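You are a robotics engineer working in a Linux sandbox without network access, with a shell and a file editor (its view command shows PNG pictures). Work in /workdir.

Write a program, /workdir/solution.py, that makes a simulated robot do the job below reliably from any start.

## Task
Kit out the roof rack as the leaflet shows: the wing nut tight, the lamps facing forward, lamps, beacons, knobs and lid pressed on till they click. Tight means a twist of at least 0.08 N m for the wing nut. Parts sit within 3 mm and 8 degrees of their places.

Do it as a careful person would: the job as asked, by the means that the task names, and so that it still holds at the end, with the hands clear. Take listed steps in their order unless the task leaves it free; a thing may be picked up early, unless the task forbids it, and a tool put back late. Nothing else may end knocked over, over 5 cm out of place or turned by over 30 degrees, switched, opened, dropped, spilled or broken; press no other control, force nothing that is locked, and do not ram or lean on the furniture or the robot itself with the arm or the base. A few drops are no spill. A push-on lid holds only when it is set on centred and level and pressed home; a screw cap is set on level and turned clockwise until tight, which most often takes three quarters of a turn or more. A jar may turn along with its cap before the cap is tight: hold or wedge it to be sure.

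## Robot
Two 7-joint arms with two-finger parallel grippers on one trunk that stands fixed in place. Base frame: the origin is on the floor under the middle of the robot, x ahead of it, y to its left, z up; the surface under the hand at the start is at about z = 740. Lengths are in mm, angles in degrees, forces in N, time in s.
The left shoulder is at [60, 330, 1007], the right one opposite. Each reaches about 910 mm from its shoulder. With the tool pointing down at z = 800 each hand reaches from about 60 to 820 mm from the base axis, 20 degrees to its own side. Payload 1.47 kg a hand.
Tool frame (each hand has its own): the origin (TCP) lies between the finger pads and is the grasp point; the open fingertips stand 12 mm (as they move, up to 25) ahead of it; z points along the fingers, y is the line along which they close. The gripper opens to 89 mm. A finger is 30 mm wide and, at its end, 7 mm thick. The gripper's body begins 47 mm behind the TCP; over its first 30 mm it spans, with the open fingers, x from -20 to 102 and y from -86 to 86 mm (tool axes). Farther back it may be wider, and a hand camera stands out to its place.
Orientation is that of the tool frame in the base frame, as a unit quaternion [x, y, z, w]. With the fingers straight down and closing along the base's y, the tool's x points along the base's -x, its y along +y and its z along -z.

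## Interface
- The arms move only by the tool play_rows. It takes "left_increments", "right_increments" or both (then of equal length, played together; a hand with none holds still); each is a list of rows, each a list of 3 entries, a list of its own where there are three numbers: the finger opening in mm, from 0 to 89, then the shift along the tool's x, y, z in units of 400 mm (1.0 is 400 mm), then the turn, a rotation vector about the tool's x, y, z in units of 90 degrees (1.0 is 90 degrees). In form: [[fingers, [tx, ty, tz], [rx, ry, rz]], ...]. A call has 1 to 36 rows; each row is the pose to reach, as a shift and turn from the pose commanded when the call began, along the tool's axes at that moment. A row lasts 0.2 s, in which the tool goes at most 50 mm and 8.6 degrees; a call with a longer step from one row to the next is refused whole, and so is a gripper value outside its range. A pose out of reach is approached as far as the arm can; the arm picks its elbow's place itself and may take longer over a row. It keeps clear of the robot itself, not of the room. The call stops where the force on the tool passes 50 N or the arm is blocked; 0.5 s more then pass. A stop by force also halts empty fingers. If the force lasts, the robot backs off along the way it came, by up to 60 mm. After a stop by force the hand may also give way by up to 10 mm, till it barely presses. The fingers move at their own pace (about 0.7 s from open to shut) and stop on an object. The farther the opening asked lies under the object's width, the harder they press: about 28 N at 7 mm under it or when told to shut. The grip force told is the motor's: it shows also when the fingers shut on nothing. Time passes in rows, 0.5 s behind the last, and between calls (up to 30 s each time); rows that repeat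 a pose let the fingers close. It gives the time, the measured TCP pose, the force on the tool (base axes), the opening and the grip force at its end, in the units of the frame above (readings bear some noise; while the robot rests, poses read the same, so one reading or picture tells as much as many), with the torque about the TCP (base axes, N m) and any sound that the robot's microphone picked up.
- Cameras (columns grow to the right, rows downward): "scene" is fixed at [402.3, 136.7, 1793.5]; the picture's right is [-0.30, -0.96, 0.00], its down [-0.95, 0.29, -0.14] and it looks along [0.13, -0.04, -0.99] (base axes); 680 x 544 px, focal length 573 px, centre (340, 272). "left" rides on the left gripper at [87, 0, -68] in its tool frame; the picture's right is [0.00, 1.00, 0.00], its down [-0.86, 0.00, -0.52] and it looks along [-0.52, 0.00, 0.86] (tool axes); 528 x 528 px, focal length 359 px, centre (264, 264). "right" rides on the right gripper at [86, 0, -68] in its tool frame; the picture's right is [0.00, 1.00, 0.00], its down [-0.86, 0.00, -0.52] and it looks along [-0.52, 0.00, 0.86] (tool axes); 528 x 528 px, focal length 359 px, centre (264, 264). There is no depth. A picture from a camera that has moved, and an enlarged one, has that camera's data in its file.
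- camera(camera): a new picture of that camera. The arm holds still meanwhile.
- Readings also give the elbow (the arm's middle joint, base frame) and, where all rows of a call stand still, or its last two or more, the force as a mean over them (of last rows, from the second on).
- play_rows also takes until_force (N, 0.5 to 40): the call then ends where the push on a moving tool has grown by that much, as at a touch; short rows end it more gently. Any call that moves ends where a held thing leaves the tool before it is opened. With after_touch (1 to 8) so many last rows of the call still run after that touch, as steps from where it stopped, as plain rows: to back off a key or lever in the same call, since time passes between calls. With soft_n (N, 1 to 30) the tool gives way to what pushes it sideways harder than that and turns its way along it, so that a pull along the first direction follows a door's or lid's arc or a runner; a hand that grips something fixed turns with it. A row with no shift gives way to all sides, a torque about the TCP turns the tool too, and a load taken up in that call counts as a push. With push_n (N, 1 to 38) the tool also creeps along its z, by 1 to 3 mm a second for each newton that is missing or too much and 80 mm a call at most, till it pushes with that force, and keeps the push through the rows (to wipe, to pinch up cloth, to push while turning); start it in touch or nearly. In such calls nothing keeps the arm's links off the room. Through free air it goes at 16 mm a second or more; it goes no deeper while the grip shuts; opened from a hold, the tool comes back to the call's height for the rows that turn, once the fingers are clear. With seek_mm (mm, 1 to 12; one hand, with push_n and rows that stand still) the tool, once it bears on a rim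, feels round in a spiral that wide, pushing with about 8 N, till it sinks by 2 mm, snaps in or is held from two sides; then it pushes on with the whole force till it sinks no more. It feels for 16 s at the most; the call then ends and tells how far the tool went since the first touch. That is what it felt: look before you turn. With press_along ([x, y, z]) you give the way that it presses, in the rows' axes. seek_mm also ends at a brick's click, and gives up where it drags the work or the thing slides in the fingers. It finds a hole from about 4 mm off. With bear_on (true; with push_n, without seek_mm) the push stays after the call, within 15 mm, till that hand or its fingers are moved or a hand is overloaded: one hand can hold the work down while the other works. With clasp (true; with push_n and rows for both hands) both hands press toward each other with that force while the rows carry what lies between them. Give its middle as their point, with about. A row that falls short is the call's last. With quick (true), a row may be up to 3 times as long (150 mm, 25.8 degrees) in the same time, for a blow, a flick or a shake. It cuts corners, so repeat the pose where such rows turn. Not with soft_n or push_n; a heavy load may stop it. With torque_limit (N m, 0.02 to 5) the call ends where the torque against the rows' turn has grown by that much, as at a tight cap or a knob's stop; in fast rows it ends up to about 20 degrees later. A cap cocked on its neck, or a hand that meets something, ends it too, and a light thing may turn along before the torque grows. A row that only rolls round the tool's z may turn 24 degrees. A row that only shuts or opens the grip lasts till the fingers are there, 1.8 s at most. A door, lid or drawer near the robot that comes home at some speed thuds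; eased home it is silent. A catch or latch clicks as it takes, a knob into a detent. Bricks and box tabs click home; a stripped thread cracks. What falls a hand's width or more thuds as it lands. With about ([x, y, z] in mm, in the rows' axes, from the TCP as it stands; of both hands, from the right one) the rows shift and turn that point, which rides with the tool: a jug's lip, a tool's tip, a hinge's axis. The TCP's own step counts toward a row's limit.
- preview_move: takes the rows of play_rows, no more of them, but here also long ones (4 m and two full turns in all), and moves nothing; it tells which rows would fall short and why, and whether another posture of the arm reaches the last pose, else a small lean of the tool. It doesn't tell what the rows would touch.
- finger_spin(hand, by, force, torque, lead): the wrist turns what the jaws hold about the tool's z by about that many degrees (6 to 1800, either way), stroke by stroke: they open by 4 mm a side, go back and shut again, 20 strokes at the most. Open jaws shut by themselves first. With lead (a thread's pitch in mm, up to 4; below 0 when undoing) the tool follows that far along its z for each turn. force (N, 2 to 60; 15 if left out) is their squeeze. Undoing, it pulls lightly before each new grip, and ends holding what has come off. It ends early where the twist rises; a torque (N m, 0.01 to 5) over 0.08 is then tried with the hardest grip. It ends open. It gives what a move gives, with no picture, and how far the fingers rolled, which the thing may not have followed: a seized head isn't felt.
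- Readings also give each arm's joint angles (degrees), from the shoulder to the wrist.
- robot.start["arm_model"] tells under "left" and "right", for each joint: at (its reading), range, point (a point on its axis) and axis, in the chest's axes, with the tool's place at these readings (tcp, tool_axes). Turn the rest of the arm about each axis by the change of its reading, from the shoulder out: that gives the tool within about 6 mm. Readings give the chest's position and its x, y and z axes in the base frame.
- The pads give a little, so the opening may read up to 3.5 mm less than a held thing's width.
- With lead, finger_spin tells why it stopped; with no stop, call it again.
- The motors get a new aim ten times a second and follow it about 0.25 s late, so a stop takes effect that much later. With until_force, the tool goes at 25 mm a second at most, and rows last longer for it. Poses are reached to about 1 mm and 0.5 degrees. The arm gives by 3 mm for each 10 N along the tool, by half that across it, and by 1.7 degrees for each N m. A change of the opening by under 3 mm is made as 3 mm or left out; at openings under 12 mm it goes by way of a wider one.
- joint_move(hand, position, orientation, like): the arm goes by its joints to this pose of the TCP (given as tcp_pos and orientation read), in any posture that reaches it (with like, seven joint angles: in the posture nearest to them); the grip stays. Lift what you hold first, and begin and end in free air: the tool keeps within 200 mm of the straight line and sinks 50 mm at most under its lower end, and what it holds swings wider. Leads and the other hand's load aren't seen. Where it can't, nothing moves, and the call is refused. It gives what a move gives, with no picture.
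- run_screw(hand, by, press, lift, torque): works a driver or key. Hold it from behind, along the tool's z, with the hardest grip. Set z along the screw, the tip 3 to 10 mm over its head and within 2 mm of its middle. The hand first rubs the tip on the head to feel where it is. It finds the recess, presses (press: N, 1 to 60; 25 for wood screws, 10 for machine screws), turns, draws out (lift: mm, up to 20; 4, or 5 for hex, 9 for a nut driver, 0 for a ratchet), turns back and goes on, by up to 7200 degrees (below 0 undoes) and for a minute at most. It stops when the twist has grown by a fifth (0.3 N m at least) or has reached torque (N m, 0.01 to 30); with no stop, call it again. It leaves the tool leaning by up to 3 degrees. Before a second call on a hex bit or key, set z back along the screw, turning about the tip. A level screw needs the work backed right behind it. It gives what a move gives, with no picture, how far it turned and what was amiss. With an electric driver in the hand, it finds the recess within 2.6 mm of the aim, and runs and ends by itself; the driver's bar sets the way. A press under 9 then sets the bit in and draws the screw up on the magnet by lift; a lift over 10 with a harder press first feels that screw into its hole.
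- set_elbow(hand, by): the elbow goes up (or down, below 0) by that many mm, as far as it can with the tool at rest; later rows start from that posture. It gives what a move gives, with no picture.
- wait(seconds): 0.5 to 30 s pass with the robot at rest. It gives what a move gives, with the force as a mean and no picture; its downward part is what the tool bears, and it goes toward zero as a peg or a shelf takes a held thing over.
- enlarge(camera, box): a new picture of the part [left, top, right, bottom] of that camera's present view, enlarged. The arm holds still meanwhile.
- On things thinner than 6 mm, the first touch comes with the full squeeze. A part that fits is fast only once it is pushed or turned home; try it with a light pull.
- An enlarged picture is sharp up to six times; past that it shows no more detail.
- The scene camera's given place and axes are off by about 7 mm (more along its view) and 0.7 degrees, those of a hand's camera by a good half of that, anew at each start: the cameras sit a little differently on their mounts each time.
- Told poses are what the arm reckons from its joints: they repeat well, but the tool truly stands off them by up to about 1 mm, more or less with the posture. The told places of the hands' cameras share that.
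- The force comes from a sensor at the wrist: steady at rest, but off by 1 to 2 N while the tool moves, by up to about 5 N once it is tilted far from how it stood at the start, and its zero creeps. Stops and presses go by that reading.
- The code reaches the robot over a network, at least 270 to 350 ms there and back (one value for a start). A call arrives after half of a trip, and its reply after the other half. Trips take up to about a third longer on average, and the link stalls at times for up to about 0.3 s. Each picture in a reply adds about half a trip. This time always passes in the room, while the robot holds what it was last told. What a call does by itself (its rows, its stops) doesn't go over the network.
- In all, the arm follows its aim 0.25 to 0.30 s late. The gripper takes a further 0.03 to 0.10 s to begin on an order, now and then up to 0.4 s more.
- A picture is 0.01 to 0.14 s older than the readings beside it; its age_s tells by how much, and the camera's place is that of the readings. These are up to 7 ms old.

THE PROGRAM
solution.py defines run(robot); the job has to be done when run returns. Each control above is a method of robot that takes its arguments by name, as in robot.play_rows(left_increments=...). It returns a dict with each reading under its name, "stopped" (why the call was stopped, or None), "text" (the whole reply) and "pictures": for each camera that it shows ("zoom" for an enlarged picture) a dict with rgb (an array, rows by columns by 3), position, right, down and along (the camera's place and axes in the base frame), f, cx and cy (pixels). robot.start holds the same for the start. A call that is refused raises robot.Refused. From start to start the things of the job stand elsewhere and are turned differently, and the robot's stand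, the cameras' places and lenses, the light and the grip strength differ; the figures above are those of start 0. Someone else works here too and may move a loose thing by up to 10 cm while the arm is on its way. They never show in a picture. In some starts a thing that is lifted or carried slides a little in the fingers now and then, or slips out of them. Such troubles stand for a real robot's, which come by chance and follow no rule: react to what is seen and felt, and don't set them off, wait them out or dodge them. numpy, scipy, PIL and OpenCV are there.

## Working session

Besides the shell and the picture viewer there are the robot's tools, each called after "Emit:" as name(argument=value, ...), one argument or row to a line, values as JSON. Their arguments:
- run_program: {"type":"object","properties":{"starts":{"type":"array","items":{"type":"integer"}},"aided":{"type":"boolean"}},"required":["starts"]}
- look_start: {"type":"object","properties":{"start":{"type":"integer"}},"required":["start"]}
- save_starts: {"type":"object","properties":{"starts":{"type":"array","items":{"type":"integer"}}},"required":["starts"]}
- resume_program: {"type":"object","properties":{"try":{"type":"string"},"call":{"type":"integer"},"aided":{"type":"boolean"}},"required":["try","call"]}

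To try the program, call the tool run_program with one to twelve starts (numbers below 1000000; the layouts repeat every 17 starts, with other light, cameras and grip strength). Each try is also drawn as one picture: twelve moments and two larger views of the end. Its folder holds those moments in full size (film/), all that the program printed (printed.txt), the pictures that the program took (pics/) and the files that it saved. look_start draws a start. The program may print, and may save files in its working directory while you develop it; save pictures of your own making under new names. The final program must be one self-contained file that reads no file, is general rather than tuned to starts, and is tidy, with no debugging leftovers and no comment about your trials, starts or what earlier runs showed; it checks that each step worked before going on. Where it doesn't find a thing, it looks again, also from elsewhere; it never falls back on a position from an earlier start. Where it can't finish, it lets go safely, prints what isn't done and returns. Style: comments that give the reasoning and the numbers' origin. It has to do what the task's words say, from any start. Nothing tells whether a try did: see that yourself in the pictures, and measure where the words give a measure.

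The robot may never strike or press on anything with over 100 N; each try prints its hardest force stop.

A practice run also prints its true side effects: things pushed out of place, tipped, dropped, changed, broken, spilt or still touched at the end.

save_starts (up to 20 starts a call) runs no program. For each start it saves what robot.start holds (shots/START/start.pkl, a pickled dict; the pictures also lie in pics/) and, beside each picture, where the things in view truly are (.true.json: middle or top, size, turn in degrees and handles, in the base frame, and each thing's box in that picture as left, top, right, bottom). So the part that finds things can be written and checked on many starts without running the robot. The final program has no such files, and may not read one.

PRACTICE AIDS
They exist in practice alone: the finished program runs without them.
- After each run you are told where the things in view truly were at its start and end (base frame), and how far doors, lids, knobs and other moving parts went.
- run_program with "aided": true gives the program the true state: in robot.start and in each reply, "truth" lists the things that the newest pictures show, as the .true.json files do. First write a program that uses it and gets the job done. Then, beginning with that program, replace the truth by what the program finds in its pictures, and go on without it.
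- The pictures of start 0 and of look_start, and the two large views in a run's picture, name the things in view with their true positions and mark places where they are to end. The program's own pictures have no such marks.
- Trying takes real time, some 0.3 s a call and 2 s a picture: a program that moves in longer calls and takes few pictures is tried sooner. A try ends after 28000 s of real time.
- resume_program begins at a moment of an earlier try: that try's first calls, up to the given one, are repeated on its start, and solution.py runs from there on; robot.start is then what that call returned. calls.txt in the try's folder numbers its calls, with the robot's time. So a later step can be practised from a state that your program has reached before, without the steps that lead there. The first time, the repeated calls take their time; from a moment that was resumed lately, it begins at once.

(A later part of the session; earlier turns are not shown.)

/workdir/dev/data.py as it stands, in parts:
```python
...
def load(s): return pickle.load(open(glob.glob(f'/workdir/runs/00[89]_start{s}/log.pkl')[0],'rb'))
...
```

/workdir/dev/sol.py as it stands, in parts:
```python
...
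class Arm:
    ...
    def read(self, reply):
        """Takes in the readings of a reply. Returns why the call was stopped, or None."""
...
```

```bash
cd /workdir && cat src/f_arm.py
```

```text
# ---------------------------------------------------------------------------------------------
# The arms: what they can reach, what they would touch, and how they are moved.
# ---------------------------------------------------------------------------------------------

class Stuck(Exception):
    """A step cannot go on as planned."""


class Cornered(Stuck):
    """No hand can get at a part, or at its place."""


class Lost(Stuck):
    """A part is nowhere to be seen."""


class Chain:
    """The joints of one arm, from the model that the robot tells. Angles in radians."""

    def __init__(self, model, chest):
        self.rest = np.radians(model['at'])
        self.low, self.high = np.radians(model['range']).T
        self.low[3] = np.radians(26)    # the elbow is straight at 23 degrees and must not fold over
        self.axes = unit(np.array(model['axis']) @ chest[:3, :3].T)
        self.points = moved(chest, np.array(model['point']))
        self.tool = chest @ pose(Rotation.from_matrix(np.array(model['tool_axes']).T).as_matrix(), model['tcp'])
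        self.shoulder = self.points[0]
        self.ease = self.shoulder * [1, 0.6, 1] + [420, 0, -40]    # where the hand has most freedom

    def forward(self, joints):
        """For rows of joint angles: the tool's pose, and a point on each axis and its direction."""
        n = len(joints)
        R, p = np.tile(np.eye(3), (n, 1, 1)), np.zeros((n, 3))
        points, axes = np.empty((2, n, 7, 3))
        sin, cos = np.sin(joints - self.rest), np.cos(joints - self.rest)
        for j, (point, axis) in enumerate(zip(self.points, self.axes)):
            points[:, j], axes[:, j], K = R @ point + p, R @ axis, np.cross(np.eye(3), axis)
            R = R @ (np.eye(3) + sin[:, j, None, None] * K + (1 - cos[:, j, None, None]) * (K @ K))
            p = points[:, j] - R @ point
        return poses(R, p) @ self.tool, points, axes

    def solve(self, goals, seed=None, rounds=24):
        """Joint angles for tool poses, by damped least squares. Like the robot, it keeps the elbow
        up and 20 degrees to the outside.
        Returns them, whether each pose is reached, and the points on the axes."""
        joints = np.array(np.broadcast_to(np.radians([0, 30, 0, 90, 0, 60, 0]) if seed is None else seed, (len(goals), 7)))
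        if seed is None:
            x, y, _ = (goals[:, :3, 3] - self.shoulder).T
            joints[:, 0] = self.axes[0, 2] * np.arctan2(y, x)
        # The last joint takes up the roll first, lest the whole arm be swung round for it.
        T, _, axes = self.forward(joints)
        left = T[:, :3, :3].transpose(0, 2, 1) @ goals[:, :3, :3]
        joints[:, 6] += np.sign(axes[0, 6] @ T[0, :3, 2]) * np.arctan2(left[:, 1, 0] - left[:, 0, 1], left[:, 0, 0] + left[:, 1, 1])
        for k in range(rounds + 1):
            T, points, axes = self.forward(joints)
            off = Rotation.from_matrix(goals[:, :3, :3] @ T[:, :3, :3].transpose(0, 2, 1)).as_rotvec()
            miss = np.hstack([(goals[:, :3, 3] - T[:, :3, 3]) / 300, off])
            if k == rounds:
                return joints, np.linalg.norm(miss, axis=1) < 0.006, points
            rates = np.concatenate([np.cross(axes, T[:, None, :3, 3] - points) / 300, axes], 2)
            J = rates.transpose(0, 2, 1)
            drift = (joints + np.radians(20)) * [0, 0, -0.2, 0, 0, 0, 0] * (k < rounds - 5)
            step = drift + (rates @ np.linalg.solve(J @ rates + (1e-3 + 0.5 ** (k + 2)) * np.eye(6), miss[..., None] - J @ drift[..., None]))[..., 0]
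            joints += step / np.maximum(1, np.abs(step).max(1, keepdims=True) / 0.5)
            joints[:, 6] = (joints[:, 6] + np.pi) % (2 * np.pi) - np.pi
            joints[:, :6] = np.clip(joints[:, :6], self.low[:6], self.high[:6])

    def strain(self, goals, room):
        """A price for each tool pose, infinite where it is out of reach or the arm would touch
        something. The robot picks its own elbow, so the joints keep well off their limits: the
        wrist is straight at 0 degrees, and past 130 the camera meets the forearm."""
        joints, reached, points = self.solve(goals)
        elbow, roll, wrist, spin = np.degrees(joints[:, 3:]).T
        margins = np.array([(elbow - 31) / 40, (160 - elbow) / 15, (wrist + 15) / 50, (128 - wrist) / 20,
                            (115 - np.abs(roll)) / 30, (163 - np.abs(spin)) / 15, (points[:, 5, 0] - 170) / 60])
        links = np.stack([points[:, 6], points[:, 5], (points[:, 5] + points[:, 3]) / 2], 1)
        fine = reached & (margins > 0).all(0) & (links[..., 2] - 70 > room.wide.at(links)).all(1)
        return np.where(fine, 7 * np.square(1 - margins.clip(0, 1)).sum(0), np.inf)


def skin(pieces, spacing):
    """Points all over the faces of convex pieces, about that far apart."""
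    points = []
    for piece in pieces:
        for a, b, c in piece[ConvexHull(piece).simplices]:
            n = int(np.ceil(2 * max(np.linalg.norm([b - a, c - a, c - b], axis=1)) / spacing))
            s, t = (np.argwhere(np.add.outer(np.arange(n + 1), np.arange(n + 1)) <= n) / n).T
            points.append(a + s[:, None] * (b - a) + t[:, None] * (c - a))
    points = np.vstack(list(pieces) + points)
    return points[np.unique(np.round(points / spacing), axis=0, return_index=True)[1]]


@functools.cache
def hand_points(width, opening, mesh=14):
    """Points on the hand while it closes from an opening to a width: those on the rims of the
    fingers, which come close to things, and those on all the rest, a mesh apart."""
    def rim(half, top, tip, ys):
        down, across = np.arange(tip, top, -3), np.linspace(-half, half, int(half / 1.5) + 1)
        return [box((-half, half), ys, down), box(across, ys, [tip])]

    tip, outer = fingertip(width), opening / 2 + 7
    plate = np.linspace(width / 2 + 1, outer, int((outer - width / 2) / 3) + 1)
    finger = np.vstack(rim(15, tip - 42, tip, plate) + rim(8, tip - 42, tip - 8, [outer + 3.5, outer + 7]))
    return np.vstack([finger, finger * [1, -1, 1]]), skin(jaw_pieces(opening)[2::3] + BODY_PIECES, mesh)


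class Room:
    """The heights of everything but one part, widened by several margins. A finer mesh of points
    on the hand takes longer to check, and lets it come closer."""

    def __init__(self, scene, without=None, mesh=14):
        self.mesh, self.margin = mesh, 0.43 * mesh
        relief = scene.relief(without).add(scene.on_table(NEXT_DOOR))
        self.tight, self.loose, self.roomy = (relief.widened(radius) for radius in (1.5, 4.5, mesh - 2))
        self.wide = Relief(relief.centre, cv2.dilate(relief.heights, np.ones((121, 121))))

    @staticmethod
    def headroom(relief, tools, points):
        """How far the points, carried by each tool pose, stay over the heights."""
        batches = np.array_split(tools.astype('f4'), len(tools) // 500 + 1)
        carried = (points.astype('f4') @ T[:, :3, :3].transpose(0, 2, 1) + T[:, None, :3, 3] for T in batches)
        return np.concatenate([(p[..., 2] - relief.at(p)).min(1) for p in carried])

    def crowding(self, tools, width, opening):
        """A price for how near the hand comes to things, infinite where it might touch. Parts and
        heights are known to about 0.5 mm, so the fingers keep 1 mm off."""
        fingers, rest = hand_points(width, opening, self.mesh)
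        price = np.full(len(tools), np.inf)
        free = np.nonzero(self.headroom(self.tight, tools, fingers[::9]) > 1)[0]
        free = free[self.headroom(self.roomy, tools[free], rest) > self.margin]
        tools = tools[free]
        # Jaws that do not close level come in on a slant.
        gap = np.minimum(*(self.headroom(self.tight, backed_off(tools, way), fingers) for way in (0, 14)))
        near = self.headroom(self.loose, tools, fingers) < 0
        price[free] = np.where(gap > 1, 4 / np.maximum(gap, 1) + 3 * near, np.inf)
        return price


def lowest(points, within):
    """The middle of those points that lie within so many mm of the lowest."""
    return points[points[:, 2] < points[:, 2].min() + within].mean(0)


def backed_off(tools, way):
    """Tool poses moved by that way along the steepest line between the pads."""
    closing = tools[..., :3, 1]
    result = tools.copy()
    result[..., :3, 3] += way * unit(Z - closing[..., 2:] * closing)
    return result


def paced(path, mm, degrees=7.6):
    """Poses along a path, no more than that far apart. A row may go 50 mm and 8.6 degrees."""
    turns = Rotation.from_matrix(path[:, :3, :3])
    effort = np.maximum(np.linalg.norm(np.diff(path[:, :3, 3], axis=0), axis=1) / mm,
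                        np.degrees((turns[:-1].inv() * turns[1:]).magnitude()) / degrees)
    done = np.concatenate([[0], np.cumsum(effort + 1e-6)])
    at = np.linspace(0, done[-1], int(np.ceil(done[-1])) + 1)[1:]
    return poses(Slerp(done, turns)(at).as_matrix(), np.stack([np.interp(at, done, p) for p in path[:, :3, 3].T], 1))


# What a hand holds: the part, its pose in the tool's frame, its width between the pads, and
# the tool pose at which it was taken.
Load = collections.namedtuple('Load', 'part held width taken')


class Arm:
    """One arm with its hand and camera."""

    def __init__(self, robot, side):
        self.robot, self.side, self.lens = robot, side, Lens()
        start = robot.start
        chest = pose(Rotation.from_matrix(np.array(start['chest axes']).T).as_matrix(), start['chest position'])
        self.chain = Chain(start['arm_model'][side], chest)
        self.whole = start['pictures'][side]
        self.opening = 89    # as last asked for
        self.load = None
        self.sounds = []
        # The pictures tell a place of the tool that lies up to 1 mm from that of the readings.
        self.bias = View(self.whole, self.lens, 89).told[:3, 3] - start[f'{side}_tcp_pos']
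        self.read(start)

    def read(self, reply):
        """Takes in the readings of a reply. Returns why the call was stopped, or None."""
        def reading(name):
            return np.array(reply[f'{self.side}_{name}'])

        self.tool = pose(Rotation.from_quat(reading('orientation')).as_matrix(),
                         reading('tcp_pos') + self.bias + self.lens.offset)
        self.joints, self.gap = np.radians(reading('joint angles')), float(reading('finger_gap'))
        self.force, self.torque = reading('contact_force'), reading('wrist_torque')
        self.sounds += re.findall('heard: (.*)', reply['text'])
        trace(self, reply)  # DEV
        # Held things keep the fingers 4.5 mm or more from where they are told to be.
        if self.load and ('left the tool' in (reply['stopped'] or '') or self.gap < self.opening + 2.5):
            part, held, self.load = self.load.part, self.load.held, None
            part.left_at = moved(self.tool @ held, part.kind.shape.middle)
            raise Stuck(f'the {part.kind.name} slipped out of the fingers')
        return reply['stopped']

    def play(self, path, opening=None, **options):
        """Plays a row for each tool pose of the path. Returns why it ended early, or None."""
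        if opening is not None and not self.load:
            self.opening = float(np.clip(opening, 0, 89))
        path = np.array(path)
        while len(path):
            steps = inverse(self.tool) @ path[:36]
            turns = rotation_vector(steps)
            # A rotation vector cannot say more than half a turn.
            count = len(list(itertools.takewhile(lambda v: np.linalg.norm(v) < 179, turns)))
            rows = [[self.opening, list(T[:3, 3] / 400), list(v / 90)] for T, v in zip(steps[:count], turns)]
            try:
                stopped = self.read(self.robot.play_rows(**{self.side + '_increments': rows}, **options))
            except self.robot.Refused as refusal:
                raise Stuck(f'a move was refused: {refusal}')
            off = inverse(path[count - 1]) @ self.tool
            if stopped or not options and (np.linalg.norm(off[:3, 3]) > 12 or np.linalg.norm(rotation_vector(off)) > 4):
                return stopped or 'out of reach'
            path = path[count:]
        return None

    def move(self, goal, mm=25, opening=None, **options):
        """Goes straight to a pose, by so many mm a row."""
        return self.play(paced(np.array([self.tool, goal]), mm), opening, **options)

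    def sink(self, goal, mm, newtons):
        """Sets the hand right above a pose, then goes down to it or till it touches something."""
        above = raised(goal, max((self.tool - goal)[2, 3], 0))
        return self.play(paced(np.array([self.tool, above, goal]), mm), until_force=newtons)

    def grip(self, opening):
        self.play([self.tool], opening)

    def push(self, newtons, rows=6, **options):
        """Presses straight down. The arm bends outward under load, which would cock a part on its
        pin, so the tool is told to give way to anything over 1 N from the side."""
        return self.play([self.tool] * rows, push_n=newtons, press_along=list(-self.tool[2, :3]), **options or {'soft_n': 1})

    def clicked(self):
        return any('snap' in sound or 'click' in sound for sound in self.sounds)

    def route(self, goal, room):
        """A path to a pose that keeps 15 mm over everything. The hand turns as it would if all
        joints went evenly, so no joint is wound past its end. Where the straight way is out of
        reach, the path bows toward a place where the arm is at ease."""
        end, reached, _ = self.chain.solve(goal[None])
        share = np.linspace(0, 1, 41)[:, None]
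        blend = self.joints + share * (end - self.joints)
        points = np.vstack([p[::3] for p in hand_points(round(self.gap), 89)]
                           + ([moved(self.load.held, self.load.part.kind.shape.corners)] if self.load else []))
        line = self.tool[:3, 3] + share * (goal[:3, 3] - self.tool[:3, 3])
        for bow in (0, 0.3, 0.6, 1) if reached[0] else ():
            path = poses(self.chain.forward(blend)[0][:, :3, :3], line + bow * np.sin(np.pi * share) * (self.chain.ease - line))
            path[0], path[-1] = self.tool, goal
            lift = (15 - room.headroom(room.roomy, path, points)).clip(0)
            lift = ndimage.maximum_filter1d(lift, 5)
            # Rise first and sink last, with no dips between.
            height = path[:, 2, 3] + lift
            path[:, 2, 3] = np.minimum(np.maximum.accumulate(height), np.maximum.accumulate(height[::-1])[::-1])
            joints, fine, _ = self.chain.solve(path, blend)
            # The shoulder's joints may jump, as they do the same thing when the upper arm is upright.
            if fine.all() and np.abs(np.diff(joints[:, 3:], axis=0)).max() < 0.6:
                return np.concatenate([[self.tool], path, [goal]])
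        return None

    def unwind(self, goal):
        """Brings the arm back to its plain posture, with the wrist rolled as for a goal. A move by
        the joints may sag by 50 mm and swings wide, so it is made high up."""
        self.move(raised(self.tool, max(self.chain.ease[2] - self.tool[2, 3], 0)), 40)
        self.move(pose(self.tool[:3, :3], self.chain.ease), 40)
        plain, there = self.chain.solve(np.array([shift(self.chain.ease) @ DOWN, goal]))[0]
        plain[6] = there[6]
        T = self.chain.forward(plain[None])[0][0]
        for posture in {'like': list(np.degrees(plain))}, {}:
            with contextlib.suppress(self.robot.Refused):
                return self.read(self.robot.joint_move(
                    hand=self.side, position=list(T[:3, 3]), orientation=list(Rotation.from_matrix(T[:3, :3]).as_quat()), **posture))

    def travel(self, goal, room, opening=None):
        """Goes to a pose through free air."""
        def go():
            path = self.route(goal, room)
            return 'out of reach' if path is None else self.play(paced(path, 40), opening)

        stopped = go()
        if stopped == 'out of reach':
            note('UNWIND', np.degrees(self.joints), six(goal))  # DEV
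            stopped = self.unwind(goal) or go()
        if stopped:
            raise Stuck(f'the {self.side} arm did not get there: {stopped}')

    def picture(self, points=None, margin=0):
        """A whole picture, or an enlarged one of these points with a margin in mm."""
        if points is None:
            picture = self.robot.camera(camera=self.side)['pictures'][self.side]
        else:
            points, f = moved(inverse(self.tool @ self.lens.mount), points), self.whole['f']
            uv = [self.whole['cx'], self.whole['cy']] + f * points[:, :2] / points[:, 2:]
            size = len(self.whole['rgb'])
            # Pictures are sharp up to six times.
            side = int(np.clip(np.ptp(uv, axis=0).max() + 2 * margin * f / points[:, 2].mean(), size / 6, size))
            left, top = (int(c) for c in np.clip((uv.min(0) + uv.max(0) - side) / 2, 0, size - side))
            picture = self.robot.enlarge(camera=self.side, box=[left, top, left + side, top + side])['pictures']['zoom']
        view = View(picture, self.lens, self.gap, self.load)
        # The camera's place is told more finely than the tool's, and after the arm has settled.
        self.bias += 0.15 * np.clip((view.tool - self.tool)[:3, 3], -1, 1)
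        self.tool = view.tool
        keep(self, view, picture)  # DEV
        return view
```

```bash
cd /workdir && cat src/h_eyes.py
```

```text
# ---------------------------------------------------------------------------------------------
# Looking: the survey of the table, and close looks at single parts.
# ---------------------------------------------------------------------------------------------

def aimed(R, spot, distance):
    """The tool pose, turned as R, at which the camera looks at a spot from that far."""
    return shift(spot - moved(R @ MOUNT, distance * Z)) @ R


class Eyes:
    """Moves the cameras about and keeps the scene up to date."""

    def __init__(self, robot):
        self.arms = [Arm(robot, side) for side in ('left', 'right')]
        self.scene, self.working = None, None

    def park(self, arm):
        """Out to its own side, where the other arm never comes."""
        aside = pose((turn(Z, 180) @ DOWN)[:3, :3], arm.chain.shoulder * [1, 1.55, 1] + [210, 0, 40])
        if np.linalg.norm(arm.tool[:3, 3] - aside[:3, 3]) > 30:
            arm.travel(aside, Room(self.scene))

    def stand_clear(self):
        for arm in self.arms if self.scene else []:
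            with contextlib.suppress(Stuck):
                self.park(arm)

    def travel(self, arm, goal, opening=None):
        if arm is not self.working:
            self.park(self.arms[arm is self.arms[0]])
            self.working = arm
        arm.travel(goal, Room(self.scene), opening)

    def find_station(self):
        """Finds the rack roughly, from where the hands are or else from higher up and farther out."""
        views = [view for arm in self.arms for view in self.sweep_table(arm)] if self.scene else []
        for step in None, (-40, 0, 60), (60, 60, 0), (60, -120, 0):
            for arm in self.arms:
                if step:
                    arm.move(shift(step) @ arm.tool, 40)
                views.append(arm.picture())
            # The task gives the table's height as about 740.
            rack = find_rack(views, 740)
            if rack is not None:
                self.scene = Scene(rack, find_leaflet(views, rack))
                return
        raise Stuck('the rack is nowhere to be seen')

    def sweep(self, arm, spots, yaw=180):
        """Whole pictures from 330 mm over these spots of the board, given in the station's frame."""
        views, room = [], Room(self.scene)
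        for x, y in spots:
            spot = moved(self.scene.station, np.array([x, y, BOARD]))
            # Straight down if the arm can, else more and more on a slant.
            R = turn(Z, yaw) @ DOWN @ turn(Y, 31.16)
            away = np.cross(spot - arm.chain.shoulder, Z)
            goals = np.array([aimed(turn(away, lean) @ R, spot, 330) for lean in (0, -12, 12, -24, 24, 36, 48)])
            fine = np.isfinite(arm.chain.strain(goals, room) + room.crowding(goals, 89, 89))
            if fine.any():
                self.travel(arm, goals[fine.argmax()], 89)
                views.append(arm.picture())
        return views

    def sweep_table(self, arm, yaw=180):
        side = np.sign(arm.chain.shoulder[1])
        return self.sweep(arm, [(x, side * y) for x, y in ((-130, 260), (120, 260), (120, 70), (-130, 70))], yaw)

    def go_and_see(self, spot, distance, part=None, seen_from=(), arms=None):
        """Brings a camera to where it has a clear view of a spot, from another side than before."""
        room, options = Room(self.scene), []
        hiding = self.scene.relief(part)
        for arm in arms or self.arms:
            away = np.cross(spot - arm.chain.shoulder, Z)
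            goals = np.array([aimed(turn(away, lean) @ turn(Z, yaw) @ DOWN, spot, distance)
                              for lean in (0, 15, 30, 45) for yaw in range(0, 360, 20)])
            rays = -(goals @ MOUNT)[:, :3, 2]
            line = spot + np.arange(12, 90, 3.)[:, None, None] * rays
            price = arm.chain.strain(goals, room) + room.crowding(goals, 89, 89)
            price += 15 * (line[..., 2] < hiding.at(line) + 4).any(0) + np.abs(angle_between(rays, Z) - 35) / 4
            price += np.degrees(np.abs(arm.chain.solve(goals)[0] - arm.joints).max(1)) / 40 + 4 * (arm is not self.working)
            for view in seen_from:
                price += (55 - angle_between(rays, view.pose[:3, 3] - spot)).clip(0) / 2
            options.append((price.min(), arm, goals[price.argmin()]))
        price, arm, goal = min(options, key=lambda option: option[0])
        if not np.isfinite(price):
            raise Stuck('no camera can be brought to a place that has to be seen')
        self.travel(arm, goal, 89)
        return arm

    def feel_height(self, arm, rack):
        """Touches the lamp bar between its pins with shut fingers. Returns the deck's height as
        the arm reckons it, and a picture of the fingers half shut."""
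        turns = np.array([rack @ shift(LAMP_PINS[0][0], 0, BAR + fingertip(0)) @ turn(Z, yaw) @ DOWN for yaw in (0, 180)])
        touch = turns[arm.chain.strain(turns, Room(self.scene)).argmin()]
        self.travel(arm, shift(0, 0, 45) @ touch, 20)
        fingers = arm.picture()
        arm.move(shift(0, 0, 12) @ touch, 8, 0)
        if not arm.move(shift(0, 0, -7) @ touch, 1, until_force=3):
            raise Stuck('the lamp bar was not felt where it was seen')
        height = arm.tool[2, 3] - fingertip(arm.gap) - BAR
        arm.move(shift(0, 0, 45) @ touch, 10)
        return height, fingers

    def calibrate(self, arm, views):
        """Finds where the camera sits on this hand. Returns the rack's pose as this arm reckons
        it, and three more pictures of the rack from the sides."""
        arm.lens.mount = find_fingers(views[-2:])
        rack, sides = self.scene.rack, []
        for _ in range(3):
            self.go_and_see(moved(rack, np.array([-30, 0, 0])), 270, seen_from=sides or views[-1:], arms=[arm])
            sides.append(arm.picture())
        rack = fit_rack(sides, [view.behind_jaws for view in sides], rack, [9, 9, 6, 0.2, 0.2, 2], (12, 3, 1.5), True)[0]
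        arm.lens.mount, rack, _ = calibrate(views[-2:], sides + views[-2:], rack, 6)
        rack[2, 3], fingers = self.feel_height(arm, rack)
        arm.lens.mount, rack, share = calibrate(views[-2:] + [fingers], sides + views[-2:], rack, 0.3)
        note('calibrated', arm.side, share, six(rack), six(inverse(MOUNT) @ arm.lens.mount))  # DEV
        if share < 0.35:
            raise Stuck(f'the rack does not fit the pictures of the {arm.side} camera')
        arm.lens.grey = deck_colour(sides + views[-2:], rack)
        return rack, sides

    def survey(self):
        """Calibrates both cameras and looks for all parts."""
        self.find_station()
        views, racks = [], []
        for arm in self.arms:
            own = self.sweep_table(arm)
            rack, sides = self.calibrate(arm, own)
            views, racks = views + own + sides, racks + [rack]
        rack = level_pose(np.mean(racks, 0))
        for arm, own in zip(self.arms, racks):
            arm.lens.offset = (rack - own)[:3, 3]
            arm.tool = shift(arm.lens.offset) @ arm.tool
        self.scene = Scene(rack, find_leaflet(views, rack))
        doubts = {part: self.scene.search(part, views) for part in self.scene.parts}
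        note('survey', [(p.kind.name, f and round(float(f.colour), 2)) for p, f in doubts.items()])  # DEV
        for part, found in doubts.items():
            if found is None or found.colour < SURE:
                with contextlib.suppress(Stuck):
                    self.locate(part, views)

    def glance(self, arm, but=None):
        """Takes a whole picture, follows the rack in it, and marks the loose parts that it no longer
        shows where they were. Returns the rack's pose as the arm reckons it in this posture."""
        scene, view = self.scene, arm.picture()
        veils, spread = [scene.veil(view)], np.array([1.5, 1.5, 0.6, 0.1, 0.1, 0.5])
        rack, found, sought = fit_rack([view], veils, scene.rack, spread, (2.5, 1.2, 0.7))
        note('glance', view.call, six(inverse(scene.rack) @ rack), found / max(sought, 1), sought)  # DEV
        # A rack that has kept its place shows over half of its edges.
        if sought > 100 and found < 0.5 * sought:
            wide = fit_rack([view], veils, scene.rack, spread * [4, 4, 1, 1, 1, 4], (10, 3, 1.2, 0.7), True)
            note('  wide', six(inverse(scene.rack) @ wide[0]), wide[1] / max(wide[2], 1), wide[2])  # DEV
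            if wide[1] > 1.2 * found:
                rack, found, sought = wide
        if found > max(0.42 * sought, 100):
            scene.move_rack(level_pose(rack, scene.station[2, 3]))
        elif sought > 500:
            scene.rack_doubted = True
            raise Stuck('the rack is no longer where it was')
        for part in scene.others(None):
            if part.place is None and part is not but:
                colour, seen = Finder(scene, part, [view], part.middle).agreement(part.pose)
                if seen > 0.7 and colour < part.faint - 0.1:
                    note('gone', part.kind.name, part.middle, colour)  # DEV
                    part.doubted, part.faint = True, colour
        return rack if found > 0.42 * sought else scene.rack

    def find_rack_again(self):
        """Looks for the rack from high up, starting from its last pose and from its grey outline."""
        scene, views = self.scene, []
        for _ in range(2):
            views.append(self.go_and_see(scene.rack[:3, 3], 330, seen_from=views).picture())
        fits = []
        for guess in scene.rack, find_rack(views, scene.table):
            if guess is not None:
                scene.move_rack(guess)
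                veils = [scene.veil(view) for view in views]
                fits.append(fit_rack(views, veils, guess, [9, 9, 0.6, 0.1, 0.1, 3], (12, 3, 1.2, 0.7), True))
        rack, found, sought = max(fits, key=lambda fit: fit[1])
        note('rack again', six(rack), found / sought)  # DEV
        scene.move_rack(level_pose(rack, scene.station[2, 3]))
        scene.rack_doubted = False

    def look_at(self, part):
        """Takes close looks at a part from two sides. Returns whether it is there."""
        spot, radius, views = part.middle, part.kind.shape.radius, []
        for _ in range(2):
            arm = self.go_and_see(spot, 170 + radius, part, views)
            if not views:
                self.glance(arm, part)
            views.append(arm.picture(spot[None], radius + 14))
        found = Finder(self.scene, part, views, spot, least=0).best(part.pose)
        show('look', part, views, found)  # DEV
        part.pose, part.doubted = found.pose if credit(found) > LIKELY else None, False
        if part.pose is None or np.linalg.norm(part.middle - spot) > 4:
            part.faint = -0.1
        return part.pose is not None

    def locate(self, part, views=()):
        """Finds out just how a part lies. If it is not where it was, looks round that place, then
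        all over the table, then all over it again from the other side."""
        if part.pose is not None:
            part.left_at = part.middle
            if self.look_at(part):
                return
        last = part.left_at

        def nearby():
            if last is None:
                return []
            arm = self.go_and_see(last, 330, part)
            first = arm.picture()
            return [first, self.go_and_see(last, 330, part, [first]).picture()]

        for look in (lambda: views, nearby, lambda: [v for arm in self.arms for v in self.sweep_table(arm)],
                     lambda: [v for arm in self.arms for v in self.sweep_table(arm, 90) + self.sweep_table(arm, 270)]):
            pictures, wrong = look(), []
            while pictures and len(wrong) < 3 and self.scene.search(part, pictures, wrong):
                wrong.append(part.middle)
                if self.look_at(part):
                    return
        raise Lost(f'the {part.kind.name} is nowhere to be seen')
```

```bash
cd /workdir && sed -n 1066,1100p runs/028_start123/log.txt | cut -c1-330; grep -n "UNWIND" runs/028_*/log.txt | head -12 | cut -c1-250; python - <<'E'
import pickle
s=pickle.load(open('runs/028_start123/cp_start.pkl','rb'))
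print(s['arm_model']['right']['range'])
E
```

```text
#890 t1984 r2558/256 high [ 0.3   0.46 -1.32 -0.15  0.03  0.17]
#890 t1984 r2558/256 mounted blue can False
#891 t1985 r2560/256    . r [575.9 -80.2 806.9] tilt [-0.4 -0.1] gap 21.9 0.0 F [-0.6 -0.4  0.3] M [0.06, -0.1, -0.02]  stops so far: 6
#892 t1987 r2562/256    . r [575.7 -79.9 850.4] tilt [-0.4 -0.1] gap 21.9 0.0 F [-0.1  0.4  0. ] M [-0.05, -0.02, -0.01]  stops so far: 6
#893 t1989 r2564/256    . r [ 559.  -104.9  890.5] tilt [13.5  6.1] gap 88.8 0.0 F [ 0.4 -0.5 -0.2] M [0.09, 0.05, 0.0]  stops so far: 6
#894 t1989 r2565/256 glance 894 [0.07 0.01 0.54 0.07 0.   0.01] 0.86 928.89
#896 t1995 r2570/257    . r [588.6 -69.9 894.4] tilt [0. 0.] gap 88.8 0.0 F [ 0.1  0.1 -0.1] M [-0.01, 0.0, -0.01]  stops so far: 6
#897 t1995 r2573/258 look blue can [895, 897] [575.93 -79.83 792.52] tilt 0.0 yaw -89 c0.88 e0.62  ('model jerry can', [0.9, 0.2, 0.5], 0, -89.0)
#897 t1995 r2573/259 home? blue can [ 0.2   0.56 -0.13  0.    0.   -0.5 ]
#897 t1995 r2573/259 === STEP 15 lamp
#898 t2000 r2576/259    . r [ 704.5 -188.3  848.2] tilt [-0.1  0.1] gap 88.8 0.0 F [-0.3 -0.1 -0.5] M [0.02, -0.06, -0.02]  stops so far: 6
#899 t2000 r2577/259 glance 899 [-0.    0.01  0.24 -0.01 -0.    0.02] 0.75 100.59
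#901 t2007 r2584/259    . r [ 678.6 -215.6  845.4] tilt [14.4  2.9] gap 88.8 0.0 F [ 0.  -0.4 -0.1] M [0.07, 0.0, -0.01]  stops so far: 6
#902 t2007 r2585/260 look lamp [900, 902] [ 699.95 -198.82  756.54] tilt 90.0 yaw -122 c0.97 e0.84  ('sand ladder', [-14.1, -119.8, -23.5], 0, -89.0)
#902 t2007 r2585/260 home? lamp [ 148.46 -227.02  -25.77  124.71   -5.47  124.71]
#902 t2007 r2587/262 move lamp right 28.0 21.5 False [ 711.02 -199.59  778.3  -177.84    6.18   23.41] [501.28 131.02 778.16 131.29 -35.18  90.23]
#902 t2007 r2588/262 UNWIND [ 53.5  41.9 -51.6 100.7  47.7  43.7  60.4] [ 711.02 -199.59  812.64 -177.84    6.18   23.41]
#903 t2012 r2591/262    . r [ 677.3 -215.3  966.6] tilt [14.7  3. ] gap 88.8 0.1 F [-0.8  0.  -0.4] M [0.02, -0.14, -0.02]  stops so far: 6
#904 t2014 r2593/262    . r [ 480.5 -198.8  966.1] tilt [14.8  2.8] gap 88.8 0.1 F [-0.4 -0.3 -0.1] M [0.04, -0.05, -0.01]  stops so far: 6
#905 t2017 r2596/262    . r [ 481.1 -197.3  967.5] tilt [0.2 0.1] gap 88.8 0.1 F [-0.1  0.  -0.2] M [0.02, -0.03, -0.02]  stops so far: 6
#905 t2017 r2596/263 TROUBLE the right arm did not get there: out of reach
#906 t2019 r2598/263    . r [ 481.1 -197.3  997.6] tilt [0.2 0.1] gap 88.8 0.0 F [-0.7  0.4 -0.2] M [-0.06, -0.11, -0.01]  stops so far: 6
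#907 t2022 r2601/263    . r [ 677.9 -213.3  843.8] tilt [14.3  2.9] gap 88.8 0.0 F [-0.5 -0.2 -0.4] M [0.03, -0.1, -0.01]  stops so far: 6
#908 t2022 r2602/263 glance 908 [-0.26  0.62 -0.   -0.06  0.17 -0.  ] 0.83 502.17
#910 t2028 r2608/263    . r [ 709.4 -194.8  849.4] tilt [-0.2 -0. ] gap 88.8 0.1 F [-0.8  0.1  0.1] M [0.0, -0.12, -0.02]  stops so far: 6
#911 t2028 r2610/264 look lamp [909, 911] [ 700.02 -198.85  756.46] tilt 90.0 yaw -163 c0.98 e0.85  ('sand ladder', [-14.0, -119.9, -23.5], 0, -89.0)
#911 t2028 r2610/264 home? lamp [ 148.8  -227.65  -25.85  124.68   -5.54  124.68]
#911 t2028 r2612/266 move lamp right 27.98 21.5 False [ 711.09 -199.64  778.23 -177.83    6.28   23.41] [501.28 131.02 778.16 131.29 -35.18  90.23]
#911 t2028 r2612/266 UNWIND [12.9 45.4 -1.8 70.5  1.4 64.3 -9.3] [ 711.09 -199.64  812.56 -177.83    6.28   23.41]
#912 t2033 r2615/266    . r [ 708.4 -195.   966.6] tilt [-0.2 -0. ] gap 88.8 0.1 F [-0.2  0.1 -0.7] M [-0.01, -0.04, -0.02]  stops so far: 6
#913 t2035 r2617/267    . r [ 481.1 -197.7  966.6] tilt [-0.1 -0. ] gap 88.8 0.0 F [0.1 0.2 0.2] M [-0.02, 0.01, -0.02]  stops so far: 6
#914 t2036 r2618/267    . r [ 480.7 -196.8  967.6] tilt [-0.2 -0. ] gap 88.8 0.1 F [-0.2  0.1  0.2] M [-0.02, -0.04, -0.02]  stops so far: 6
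#914 t2036 r2618/267 TROUBLE the right arm did not get there: out of reach
#915 t2038 r2620/267    . r [ 480.4 -196.8  997.3] tilt [-0.2 -0. ] gap 88.8 0.0 F [-0.4  0.2  0. ] M [-0.03, -0.07, -0.02]  stops so far: 6
#916 t2042 r2623/267    . r [ 679.2 -213.9  845.8] tilt [14.7  3.1] gap 88.8 0.0 F [-0.5  0.1  0.4] M [-0.01, -0.08, -0.03]  stops so far: 6
runs/028_start122/log.txt:67:#87 t227 r267/53 UNWIND [ 136.2  -50.2 -124.1   95.8  -33.6   55.5  -84.1] [ 620.59   -2.59  843.34   69.28 -166.13    0.  ]
runs/028_start122/log.txt:522:#461 t1015 r1240/135 UNWIND [ 118.7    8.4 -111.3  144.2   12.2   39.7 -122.3] [ 450.86  299.43  801.65 -136.13 -115.07    2.28]
runs/028_start123/log.txt:819:#702 t1573 r1945/189 UNWIND [ 133.3  -47.6 -118.8  108.2  -49.3   56.7  -75.4] [ 626.35   12.63  835.26 -179.99   -1.69   -0.  ]
runs/028_start123/log.txt:1082:#902 t2007 r2588/262 UNWIND [ 53.5  41.9 -51.6 100.7  47.7  43.7  60.4] [ 711.02 -199.59  812.64 -177.84    6.18   23.41]
runs/028_start123/log.txt:1094:#911 t2028 r2612/266 UNWIND [12.9 45.4 -1.8 70.5  1.4 64.3 -9.3] [ 711.09 -199.64  812.56 -177.83    6.28   23.41]
runs/028_start123/log.txt:1106:#920 t2047 r2633/270 UNWIND [13.2 45.5 -2.3 70.5  1.7 64.1 -9.5] [ 710.88 -199.52  812.6  -177.83    6.25   23.41]
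runs/028_start123/log.txt:1118:#929 t2066 r2656/274 UNWIND [12.9 45.3 -1.8 70.7  1.3 64.2 -8.9] [ 711.02 -199.54  812.49 -177.83    6.27   23.41]
runs/028_start123/log.txt:1130:#938 t2088 r2684/278 UNWIND [12.6 45.3 -1.3 70.8  0.8 64.  -8.6] [ 710.99 -199.5   812.48 -177.83    6.26   23.41]
runs/028_start123/log.txt:1142:#947 t2107 r2707/282 UNWIND [12.7 45.3 -1.5 70.8  1.  64.  -9. ] [ 711.1  -199.47  812.48 -177.83    6.22   23.41]
runs/028_start123/log.txt:1155:#956 t2128 r2734/286 UNWIND [12.7 45.2 -1.7 71.   1.5 63.7 -9.1] [ 710.94 -199.83  812.53 -177.83    6.28   23.41]
runs/028_start123/log.txt:1167:#965 t2149 r2759/289 UNWIND [13.5 45.2 -2.9 71.   2.4 64.  -9.5] [ 711.13 -199.53  812.62 -177.83    6.25   23.41]
runs/028_start123/log.txt:1179:#974 t2170 r2784/293 UNWIND [12.5 45.1 -1.4 71.   1.4 64.  -9.2] [ 711.04 -199.43  812.59 -177.83    6.25   23.41]
[[-175.0, 175.0], [-116.0, 118.0], [-175.0, 175.0], [-3.0, 181.0], [-175.0, 175.0], [-95.0, 178.0], [-175.0, 175.0]]
```

```bash
cd /workdir && cat src/g_planner.py
```

```text
# ---------------------------------------------------------------------------------------------
# Planning: which hand takes a part how, and where it puts it down.
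# ---------------------------------------------------------------------------------------------

# A move takes a part with a tool pose in the part's own frame, and leaves it at a pose.
Move = collections.namedtuple('Move', 'price arm start grip width end')
PICK_PLAY, RELEASE_PLAY = 7, 5    # by how much the fingers stand wider than the part
DOWN = turn(Y, 180)               # fingers straight down, the camera on the robot's side

# Tool poses in a part's frame, by direction and place on the pad; each direction's width and
# firmness; and a price that rises as the pads cover less of their patches.
Grips = collections.namedtuple('Grips', 'tools widths firm prices')


def grips_at(shape, closing, width, patches, firm, risk=0):
    """All ways to close the fingers along a direction on patches, which are sets of points."""
    places = box((0, -5, 5, -9, 9, -12, 12), [0], (-9, -4, 0, 1.5, 3, 4.5, 6.5, 9, 12))
    jaw, tip = shift(np.mean([patch.mean(0) for patch in patches], 0)) @ swing(Y, closing), fingertip(width)
    tools, covers = [], []
    for flip, pitch in itertools.product((0, 180), range(-180, 180, 5)):
        T = jaw @ turn(Y, pitch) @ turn(Z, flip) @ poses(np.eye(3), places - tip * Z)
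        on_pads = [(patch - T[:, None, :3, 3]) @ T[:, :3, :3] - tip * Z for patch in patches]
        # The part must stay short of the links behind the fingers.
        deepest = tip - ((shape.corners - T[:, None, :3, 3]) @ T[0, :3, 2]).min(1)
        covers.append(np.min([((np.abs(p[..., 0]) < 14) & (p[..., 2] < -1.3) & (p[..., 2] > -36)).mean(1)
                              for p in on_pads], 0) * (deepest < 50))
        tools.append(T)
    share = np.array(covers) / max(np.max(covers), 0.2)
    prices = np.where(share > 0.3, 3 / np.maximum(share, 0.3) + np.abs(places[:, 0]) / 6 + risk, np.inf)
    return Grips(np.array(tools), np.full(len(tools), width), np.full(len(tools), firm), prices)


def joined(grips):
    return Grips(*map(np.concatenate, zip(*grips)))


@functools.cache
def grips_of(kind):
    def patch(hold):
        return box(*(np.linspace(low, high, 1 + 15 * (high > low)) for low, high in (hold.xs, hold.ys, hold.zs)))

    return joined(grips_at(kind.shape, hold.closing, hold.width, [patch(hold)], hold.firm) for hold in kind.holds)


def pinches_of(part):
    """Grips that close level, at any yaw, on whatever stands out farthest. The part may turn in
    them, so they only serve to get it out of a corner. Rubber pads hold it while the line between
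    the two contacts is within 40 degrees of the closing direction."""
    shape, grips = part.kind.shape, [grips_of(part.kind)]
    points = skin(shape.pieces, 1.5)
    for yaw in range(0, 180, 10):
        closing = turn(Z, yaw)[:3, 0] @ part.pose[:3, :3]
        along = points @ closing
        patches = [points[along > along.max() - 1.5], points[along < along.min() + 1.5]]
        askew = angle_between(patches[0].mean(0) - patches[1].mean(0), closing)
        if askew < 40 and np.ptp(along) < 80:
            grips.append(grips_at(shape, closing, np.ceil(np.ptp(along)), [p[::len(p) // 40 + 1] for p in patches], False, 2 + askew / 6))
    return joined(grips)


def alike(kind, T):
    """The poses that look like this one. A round part is first rolled so that its y lies level."""
    if kind.fold == 0 and np.hypot(*T[2, :2]) > 0.02:
        T = T @ turn(Z, np.degrees(np.arctan2(T[2, 1], T[2, 0])))
    return np.array([T @ turn(Z, yaw) for yaw in np.arange(0, 360, 360 / (kind.fold or 24))])


class Planner:
    """Plans the next move of a part toward its place. A part that does not stand upright is first
    stood on a free spot of the board: it is taken with the hand leaning one way and put down
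    with it leaning the other way. Where no arm reaches for that, it is first laid down anew."""

    def __init__(self, scene, arms, part, shunned, cornered=False):
        self.scene, self.arms, self.part, self.kind, self.shunned = scene, arms, part, part.kind, shunned
        self.room = Room(scene, part, 6 if cornered else 14)
        self.grips, self.widths, self.firm, self.prices = pinches_of(part) if cornered else grips_of(part.kind)

    def table(self, places, play, wanted=True, lean_price=0.04):
        """The price of holding the part at each of these poses, by arm, pose and grip."""
        tools = places[:, None] @ self.grips[:, 0]
        lean = angle_between(tools[..., :3, 2], -Z)
        slant = np.degrees(np.arcsin(np.abs(tools[..., 2, 1]).clip(0, 1)))
        possible = (lean < 72) & (slant < 32)
        price = np.full(lean.shape + self.prices.shape[1:], np.inf)
        for width in set(self.widths):
            i, j, k = np.nonzero((possible & (self.widths == width))[..., None] & np.isfinite(self.prices) & wanted)
            price[i, j, k] = self.room.crowding(places[i] @ self.grips[j, k], width, min(width + play, 89))
        price += (lean_price * lean + 0.08 * slant)[..., None]
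        i, j = np.nonzero(np.isfinite(price).any(2))
        tools = places[i] @ self.grips[j, price[i, j].argmin(1)]
        strain = np.full((len(self.arms),) + lean.shape, np.inf)
        for a, arm in enumerate(self.arms if len(i) else []):
            strain[a, i, j] = arm.chain.strain(tools, self.room)
            for side, T in self.shunned:
                same = (angle_between(tools[:, :3, 0], T[:3, 0]) < 8) & (angle_between(tools[:, :3, 2], T[:3, 2]) < 8)
                strain[a, i, j] += 15 * (same & (side == arm.side) & (np.linalg.norm(tools[:, :3, 3] - T[:3, 3], axis=1) < 40))
        return (price + strain[..., None]).astype('f4')

    def cheapest(self, starts, taking, ends, leaving):
        """The cheapest move by two tables, or None."""
        total = taking.min(1) + self.prices + leaving.min(1)
        a, j, k = np.unravel_index(total.argmin(), total.shape)
        if not np.isfinite(total[a, j, k]):
            return None
        start, end = starts[taking[a, :, j, k].argmin()], ends[leaving[a, :, j, k].argmin()]
        return Move(total[a, j, k], self.arms[a], start, self.grips[j, k], self.widths[j], end)

    def onward(self, places, leaving):
        """For each of these poses, the price of the cheapest move from it."""
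        taking = self.table(places, PICK_PLAY, np.isfinite(leaving).any((0, 1)))
        return (taking + (self.prices + leaving.min(1))[:, None]).min((0, 2, 3))

    def spots(self):
        """A roomy spot on the board to either side of the rack, as near the robot as may be."""
        relief, station = self.scene.relief(self.part), self.scene.station
        raised = relief.heights > station[2, 3] + BOARD + 1
        space = Relief(relief.centre, cv2.distanceTransform((~raised).astype('u1'), cv2.DIST_L2, 5))
        spots = []
        for side in 1, -1:
            grid = moved(station, box(np.arange(-145, 135, 5), side * np.arange(100, 280, 5), [BOARD]))
            merit = np.minimum(space.at(grid), 75) - 0.1 * np.linalg.norm(grid[:, :2] - [520, 100 * side], axis=1)
            spots.append(grid[np.where(space.at(grid) > self.kind.shape.radius + 8, merit, merit - 100).argmax()])
        return spots

    def resting(self, rest, spots, short=0, coming=Z):
        """Poses on these spots with that side up, at all yaws, and short of it by so many degrees."""
        R = swing(rest, Z)
        if short:
            R = R @ turn(np.cross(coming, rest), short)
        corners = moved(R, self.kind.shape.corners - self.kind.shape.middle)
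        places = [shift(spot - corners[:, 2].min() * Z) @ turn(Z, yaw) @ R @ shift(-self.kind.shape.middle)
                  for spot in spots for yaw in range(0, 360, 30)]
        return np.array(places)

    def setting_down(self, rest, spots, coming, later, wanted):
        """Poses and table for putting the part down with that side up, with the later prices added."""
        shorts = (0, self.kind.rock / 2, self.kind.rock) if 45 < angle_between(coming, rest) < 135 else (0,)
        ends = np.concatenate([self.resting(rest, spots, short, coming) for short in shorts])
        extra = np.concatenate([later + 8 * short / max(self.kind.rock, 1) for short in shorts])
        ends, extra = ends[np.isfinite(extra)], extra[np.isfinite(extra)]
        if not len(ends):
            raise Stuck(f'there is no spot from which the {self.kind.name} could go on')
        return ends, self.table(ends, PICK_PLAY, wanted) + extra[:, None, None].astype('f4')

    def shift_aside(self):
        """A move that takes the part to a free spot and leaves it lying as it does, or None."""
        starts = self.part.pose[None]
        taking = self.table(starts, PICK_PLAY)
        ends = self.resting(self.part.pose[2, :3], self.spots())
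        return self.cheapest(starts, taking, ends, self.table(ends, PICK_PLAY, np.isfinite(taking).any((0, 1))))

    def shove(self, way, length):
        """How the shut fingers can push the part that way and that far: a price, the arm, and the
        tool poses before and after. They stay 1.5 mm over all else and reach 3 mm down the part."""
        part, room, (fingers, rest) = self.part, self.room, hand_points(0, 0, self.room.mesh)
        ahead = skin(part.pieces(), 3) + np.arange(0, length + 3, 2)[:, None, None] * way
        blocked = np.sum(room.tight.at(ahead) > ahead[..., 2] + 3, 1)
        if blocked.max() > blocked[0] or blocked[-1] > blocked[0] / 2:
            return None
        alone = Relief(room.tight.centre, np.full_like(room.tight.heights, self.scene.table)).add(part.pieces()).widened(3)
        steps, options = np.arange(-part.kind.shape.radius - 25, length + 3, 3), []
        for arm, lean, yaw in itertools.product(self.arms, (0, -15, 15, 28, 38), range(0, 360, 30)):
            R = turn(np.cross(part.middle - arm.chain.shoulder, Z), lean) @ turn(Z, yaw) @ DOWN
            low = lowest(moved(R, fingers), 2)
            tools = poses(R[:3, :3], [*part.middle[:2], self.scene.table + 2] - low + steps[:, None] * way)
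            depth = -room.headroom(alone, tools, fingers)
            first = max(np.argmax(depth > 0) - 1, 0)
            sweep = slice(first, first + length // 3 + 3)
            lift = max(np.max(1.5 - room.headroom(room.tight, tools[sweep], fingers)),
                       np.max(room.margin - room.headroom(room.roomy, tools[sweep], rest)))
            bite, ends = depth[sweep].max() - lift, raised(tools[sweep][[0, -1]], lift)
            if bite > 3:
                options.append((30 / bite + arm.chain.strain(ends, room).max(), arm, *ends))
        return min((option for option in options if np.isfinite(option[0])), key=lambda option: option[0], default=None)

    def best_shove(self):
        """The shove after which the part is easiest to take, or None."""
        shape, options = self.kind.shape, []
        for length in 15, 30, 60:
            for yaw in range(0, 360, 30):
                way = turn(Z, yaw)[:3, 0]
                shove = self.shove(way, length)
                if shove:
                    middle, later = self.part.middle + length * way, Part(self.kind)
                    rest = self.kind.rest_near(self.part.pose[2, :3])
                    T = shift(length * way) @ about(self.part.middle, swing(self.part.pose[:3, :3] @ rest, Z)) @ self.part.pose
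                    later.pose = raised(T, self.scene.ground.at(middle) - moved(T, shape.corners)[:, 2].min())
                    self.grips, self.widths, self.firm, self.prices = pinches_of(later)
                    taking = (self.table(later.pose[None], PICK_PLAY) + self.prices).min()
                    options.append((min(taking, np.linalg.norm(middle - shove[1].chain.shoulder) / 10) + shove[0], *shove[1:]))
            if options and min(option[0] for option in options) < 30:
                break
        return min(options, key=lambda option: option[0], default=None)

    def mounting(self, goals):
        return self.table(goals, RELEASE_PLAY, self.firm[:, None], lean_price=0.2)

    def reaches(self, goal):
        return np.isfinite(self.mounting(alike(self.kind, goal))).any()

    def plan(self, goal):
        """Returns the next move, and whether it ends at the goal."""
        starts, goals = alike(self.kind, self.part.pose), alike(self.kind, goal)
        taking = self.table(starts, PICK_PLAY)
        wanted = np.isfinite(taking).any((0, 1))
        mounting = self.mounting(goals)
        up = starts[0][2, :3]
        # The tilt of a small part is not seen well enough to make up for it, so it is stood flat first.
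        upright = angle_between(up, Z) < (32 if self.kind.shape.radius > 40 else 4)
        direct = self.cheapest(starts, taking, goals, mounting) if upright else None
        if direct and direct.price < 25:
            return direct, True
        spots = self.spots()
        from_upright = self.onward(self.resting(Z, spots), mounting)
        moves = [self.cheapest(starts, taking, *self.setting_down(Z, spots, up, from_upright, wanted))]
        if direct and (not moves[0] or direct.price < moves[0].price + 10):
            return direct, True
        # Laying it down anew is one more move, which is given the price of 10 for its own risks.
        if up[2] < 0.5 and any(r[2] == 0 for r in self.kind.rests) and (not moves[0] or moves[0].price > 45):
            rest = min((r for r in self.kind.rests if r[2] == 0), key=lambda r: angle_between(r, up))
            from_lying = self.onward(self.resting(rest, spots), self.setting_down(Z, spots, rest, from_upright, True)[1])
            moves.append(self.cheapest(starts, taking, *self.setting_down(rest, spots, up, from_lying + 10, wanted)))
        if not any(moves):
            raise Cornered(f'no hand can take the {self.kind.name} as it lies')
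        return min((move for move in moves if move), key=lambda move: move.price), False
```

```bash
cd /workdir && cat dev/rt.py; ls runs/028_start123/cp_9* | head -5; cat > /tmp/t1.py <<'E'
import sys; sys.path.insert(0,'/workdir/dev')
exec(open('/workdir/dev/rt.py').read().split("if __name__")[0])
E
```

```text
from rv import *
class R: pass
def job_of(run,name):
    r=R(); r.Refused=Exception; st=load_cp(run,name); r.start=st['start']
    return begin(r,f'/workdir/runs/{run}/cp_{name}.pkl')
def P6(v): return pose(Rotation.from_rotvec(v[3:],degrees=True).as_matrix(),v[:3])
if __name__=='__main__':
    job=job_of('022_start4','365'); arm=job.arms[0]; room=Room(job.scene)
    a=P6([517,119.3,810.7,-146.85,-76.09,-32.56]); b=raised(P6([786.39,35.01,817.24,170.5,-24.93,37.8]),18.3)
    for T in a,b:
        j,ok,_=arm.chain.solve(T[None]); print(np.degrees(j).round(),ok,arm.chain.strain(T[None],room))
    arm.tool=a; arm.joints=arm.chain.solve(a[None])[0][0]; arm.gap=15.9
    path,j=arm.route(b,room); print(path is None)
    print(np.degrees(arm.chain.low),np.degrees(arm.chain.high))
    end,reached,_=arm.chain.solve(b[None]); share=np.linspace(0,1,41)[:,None]; blend=arm.joints+share*(end-arm.joints)
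    points=np.vstack([p[::3] for p in hand_points(16,89)]); line=a[:3,3]+share*(b[:3,3]-a[:3,3]); ease=arm.chain.shoulder*[1,.6,1]+[420,0,-60]
    for bow in 0,.3,.6,1:
        path=poses(arm.chain.forward(blend)[0][:,:3,:3],line+bow*np.sin(np.pi*share)*(ease-line)); path[0],path[-1]=a,b
        lift=(15-room.headroom(room.roomy,path,points)).clip(0); print(lift.round()); lift=ndimage.maximum_filter1d(lift,5)
        height=path[:,2,3]+lift
        path[:,2,3]=np.minimum(np.maximum.accumulate(height),np.maximum.accumulate(height[::-1])[::-1])
        joints,fine,_=arm.chain.solve(path,blend); print(bow,fine*1,np.abs(np.diff(joints,axis=0)).max(1).round(1))
runs/028_start123/cp_906.pkl
runs/028_start123/cp_915.pkl
runs/028_start123/cp_924.pkl
runs/028_start123/cp_93.pkl
runs/028_start123/cp_933.pkl
```

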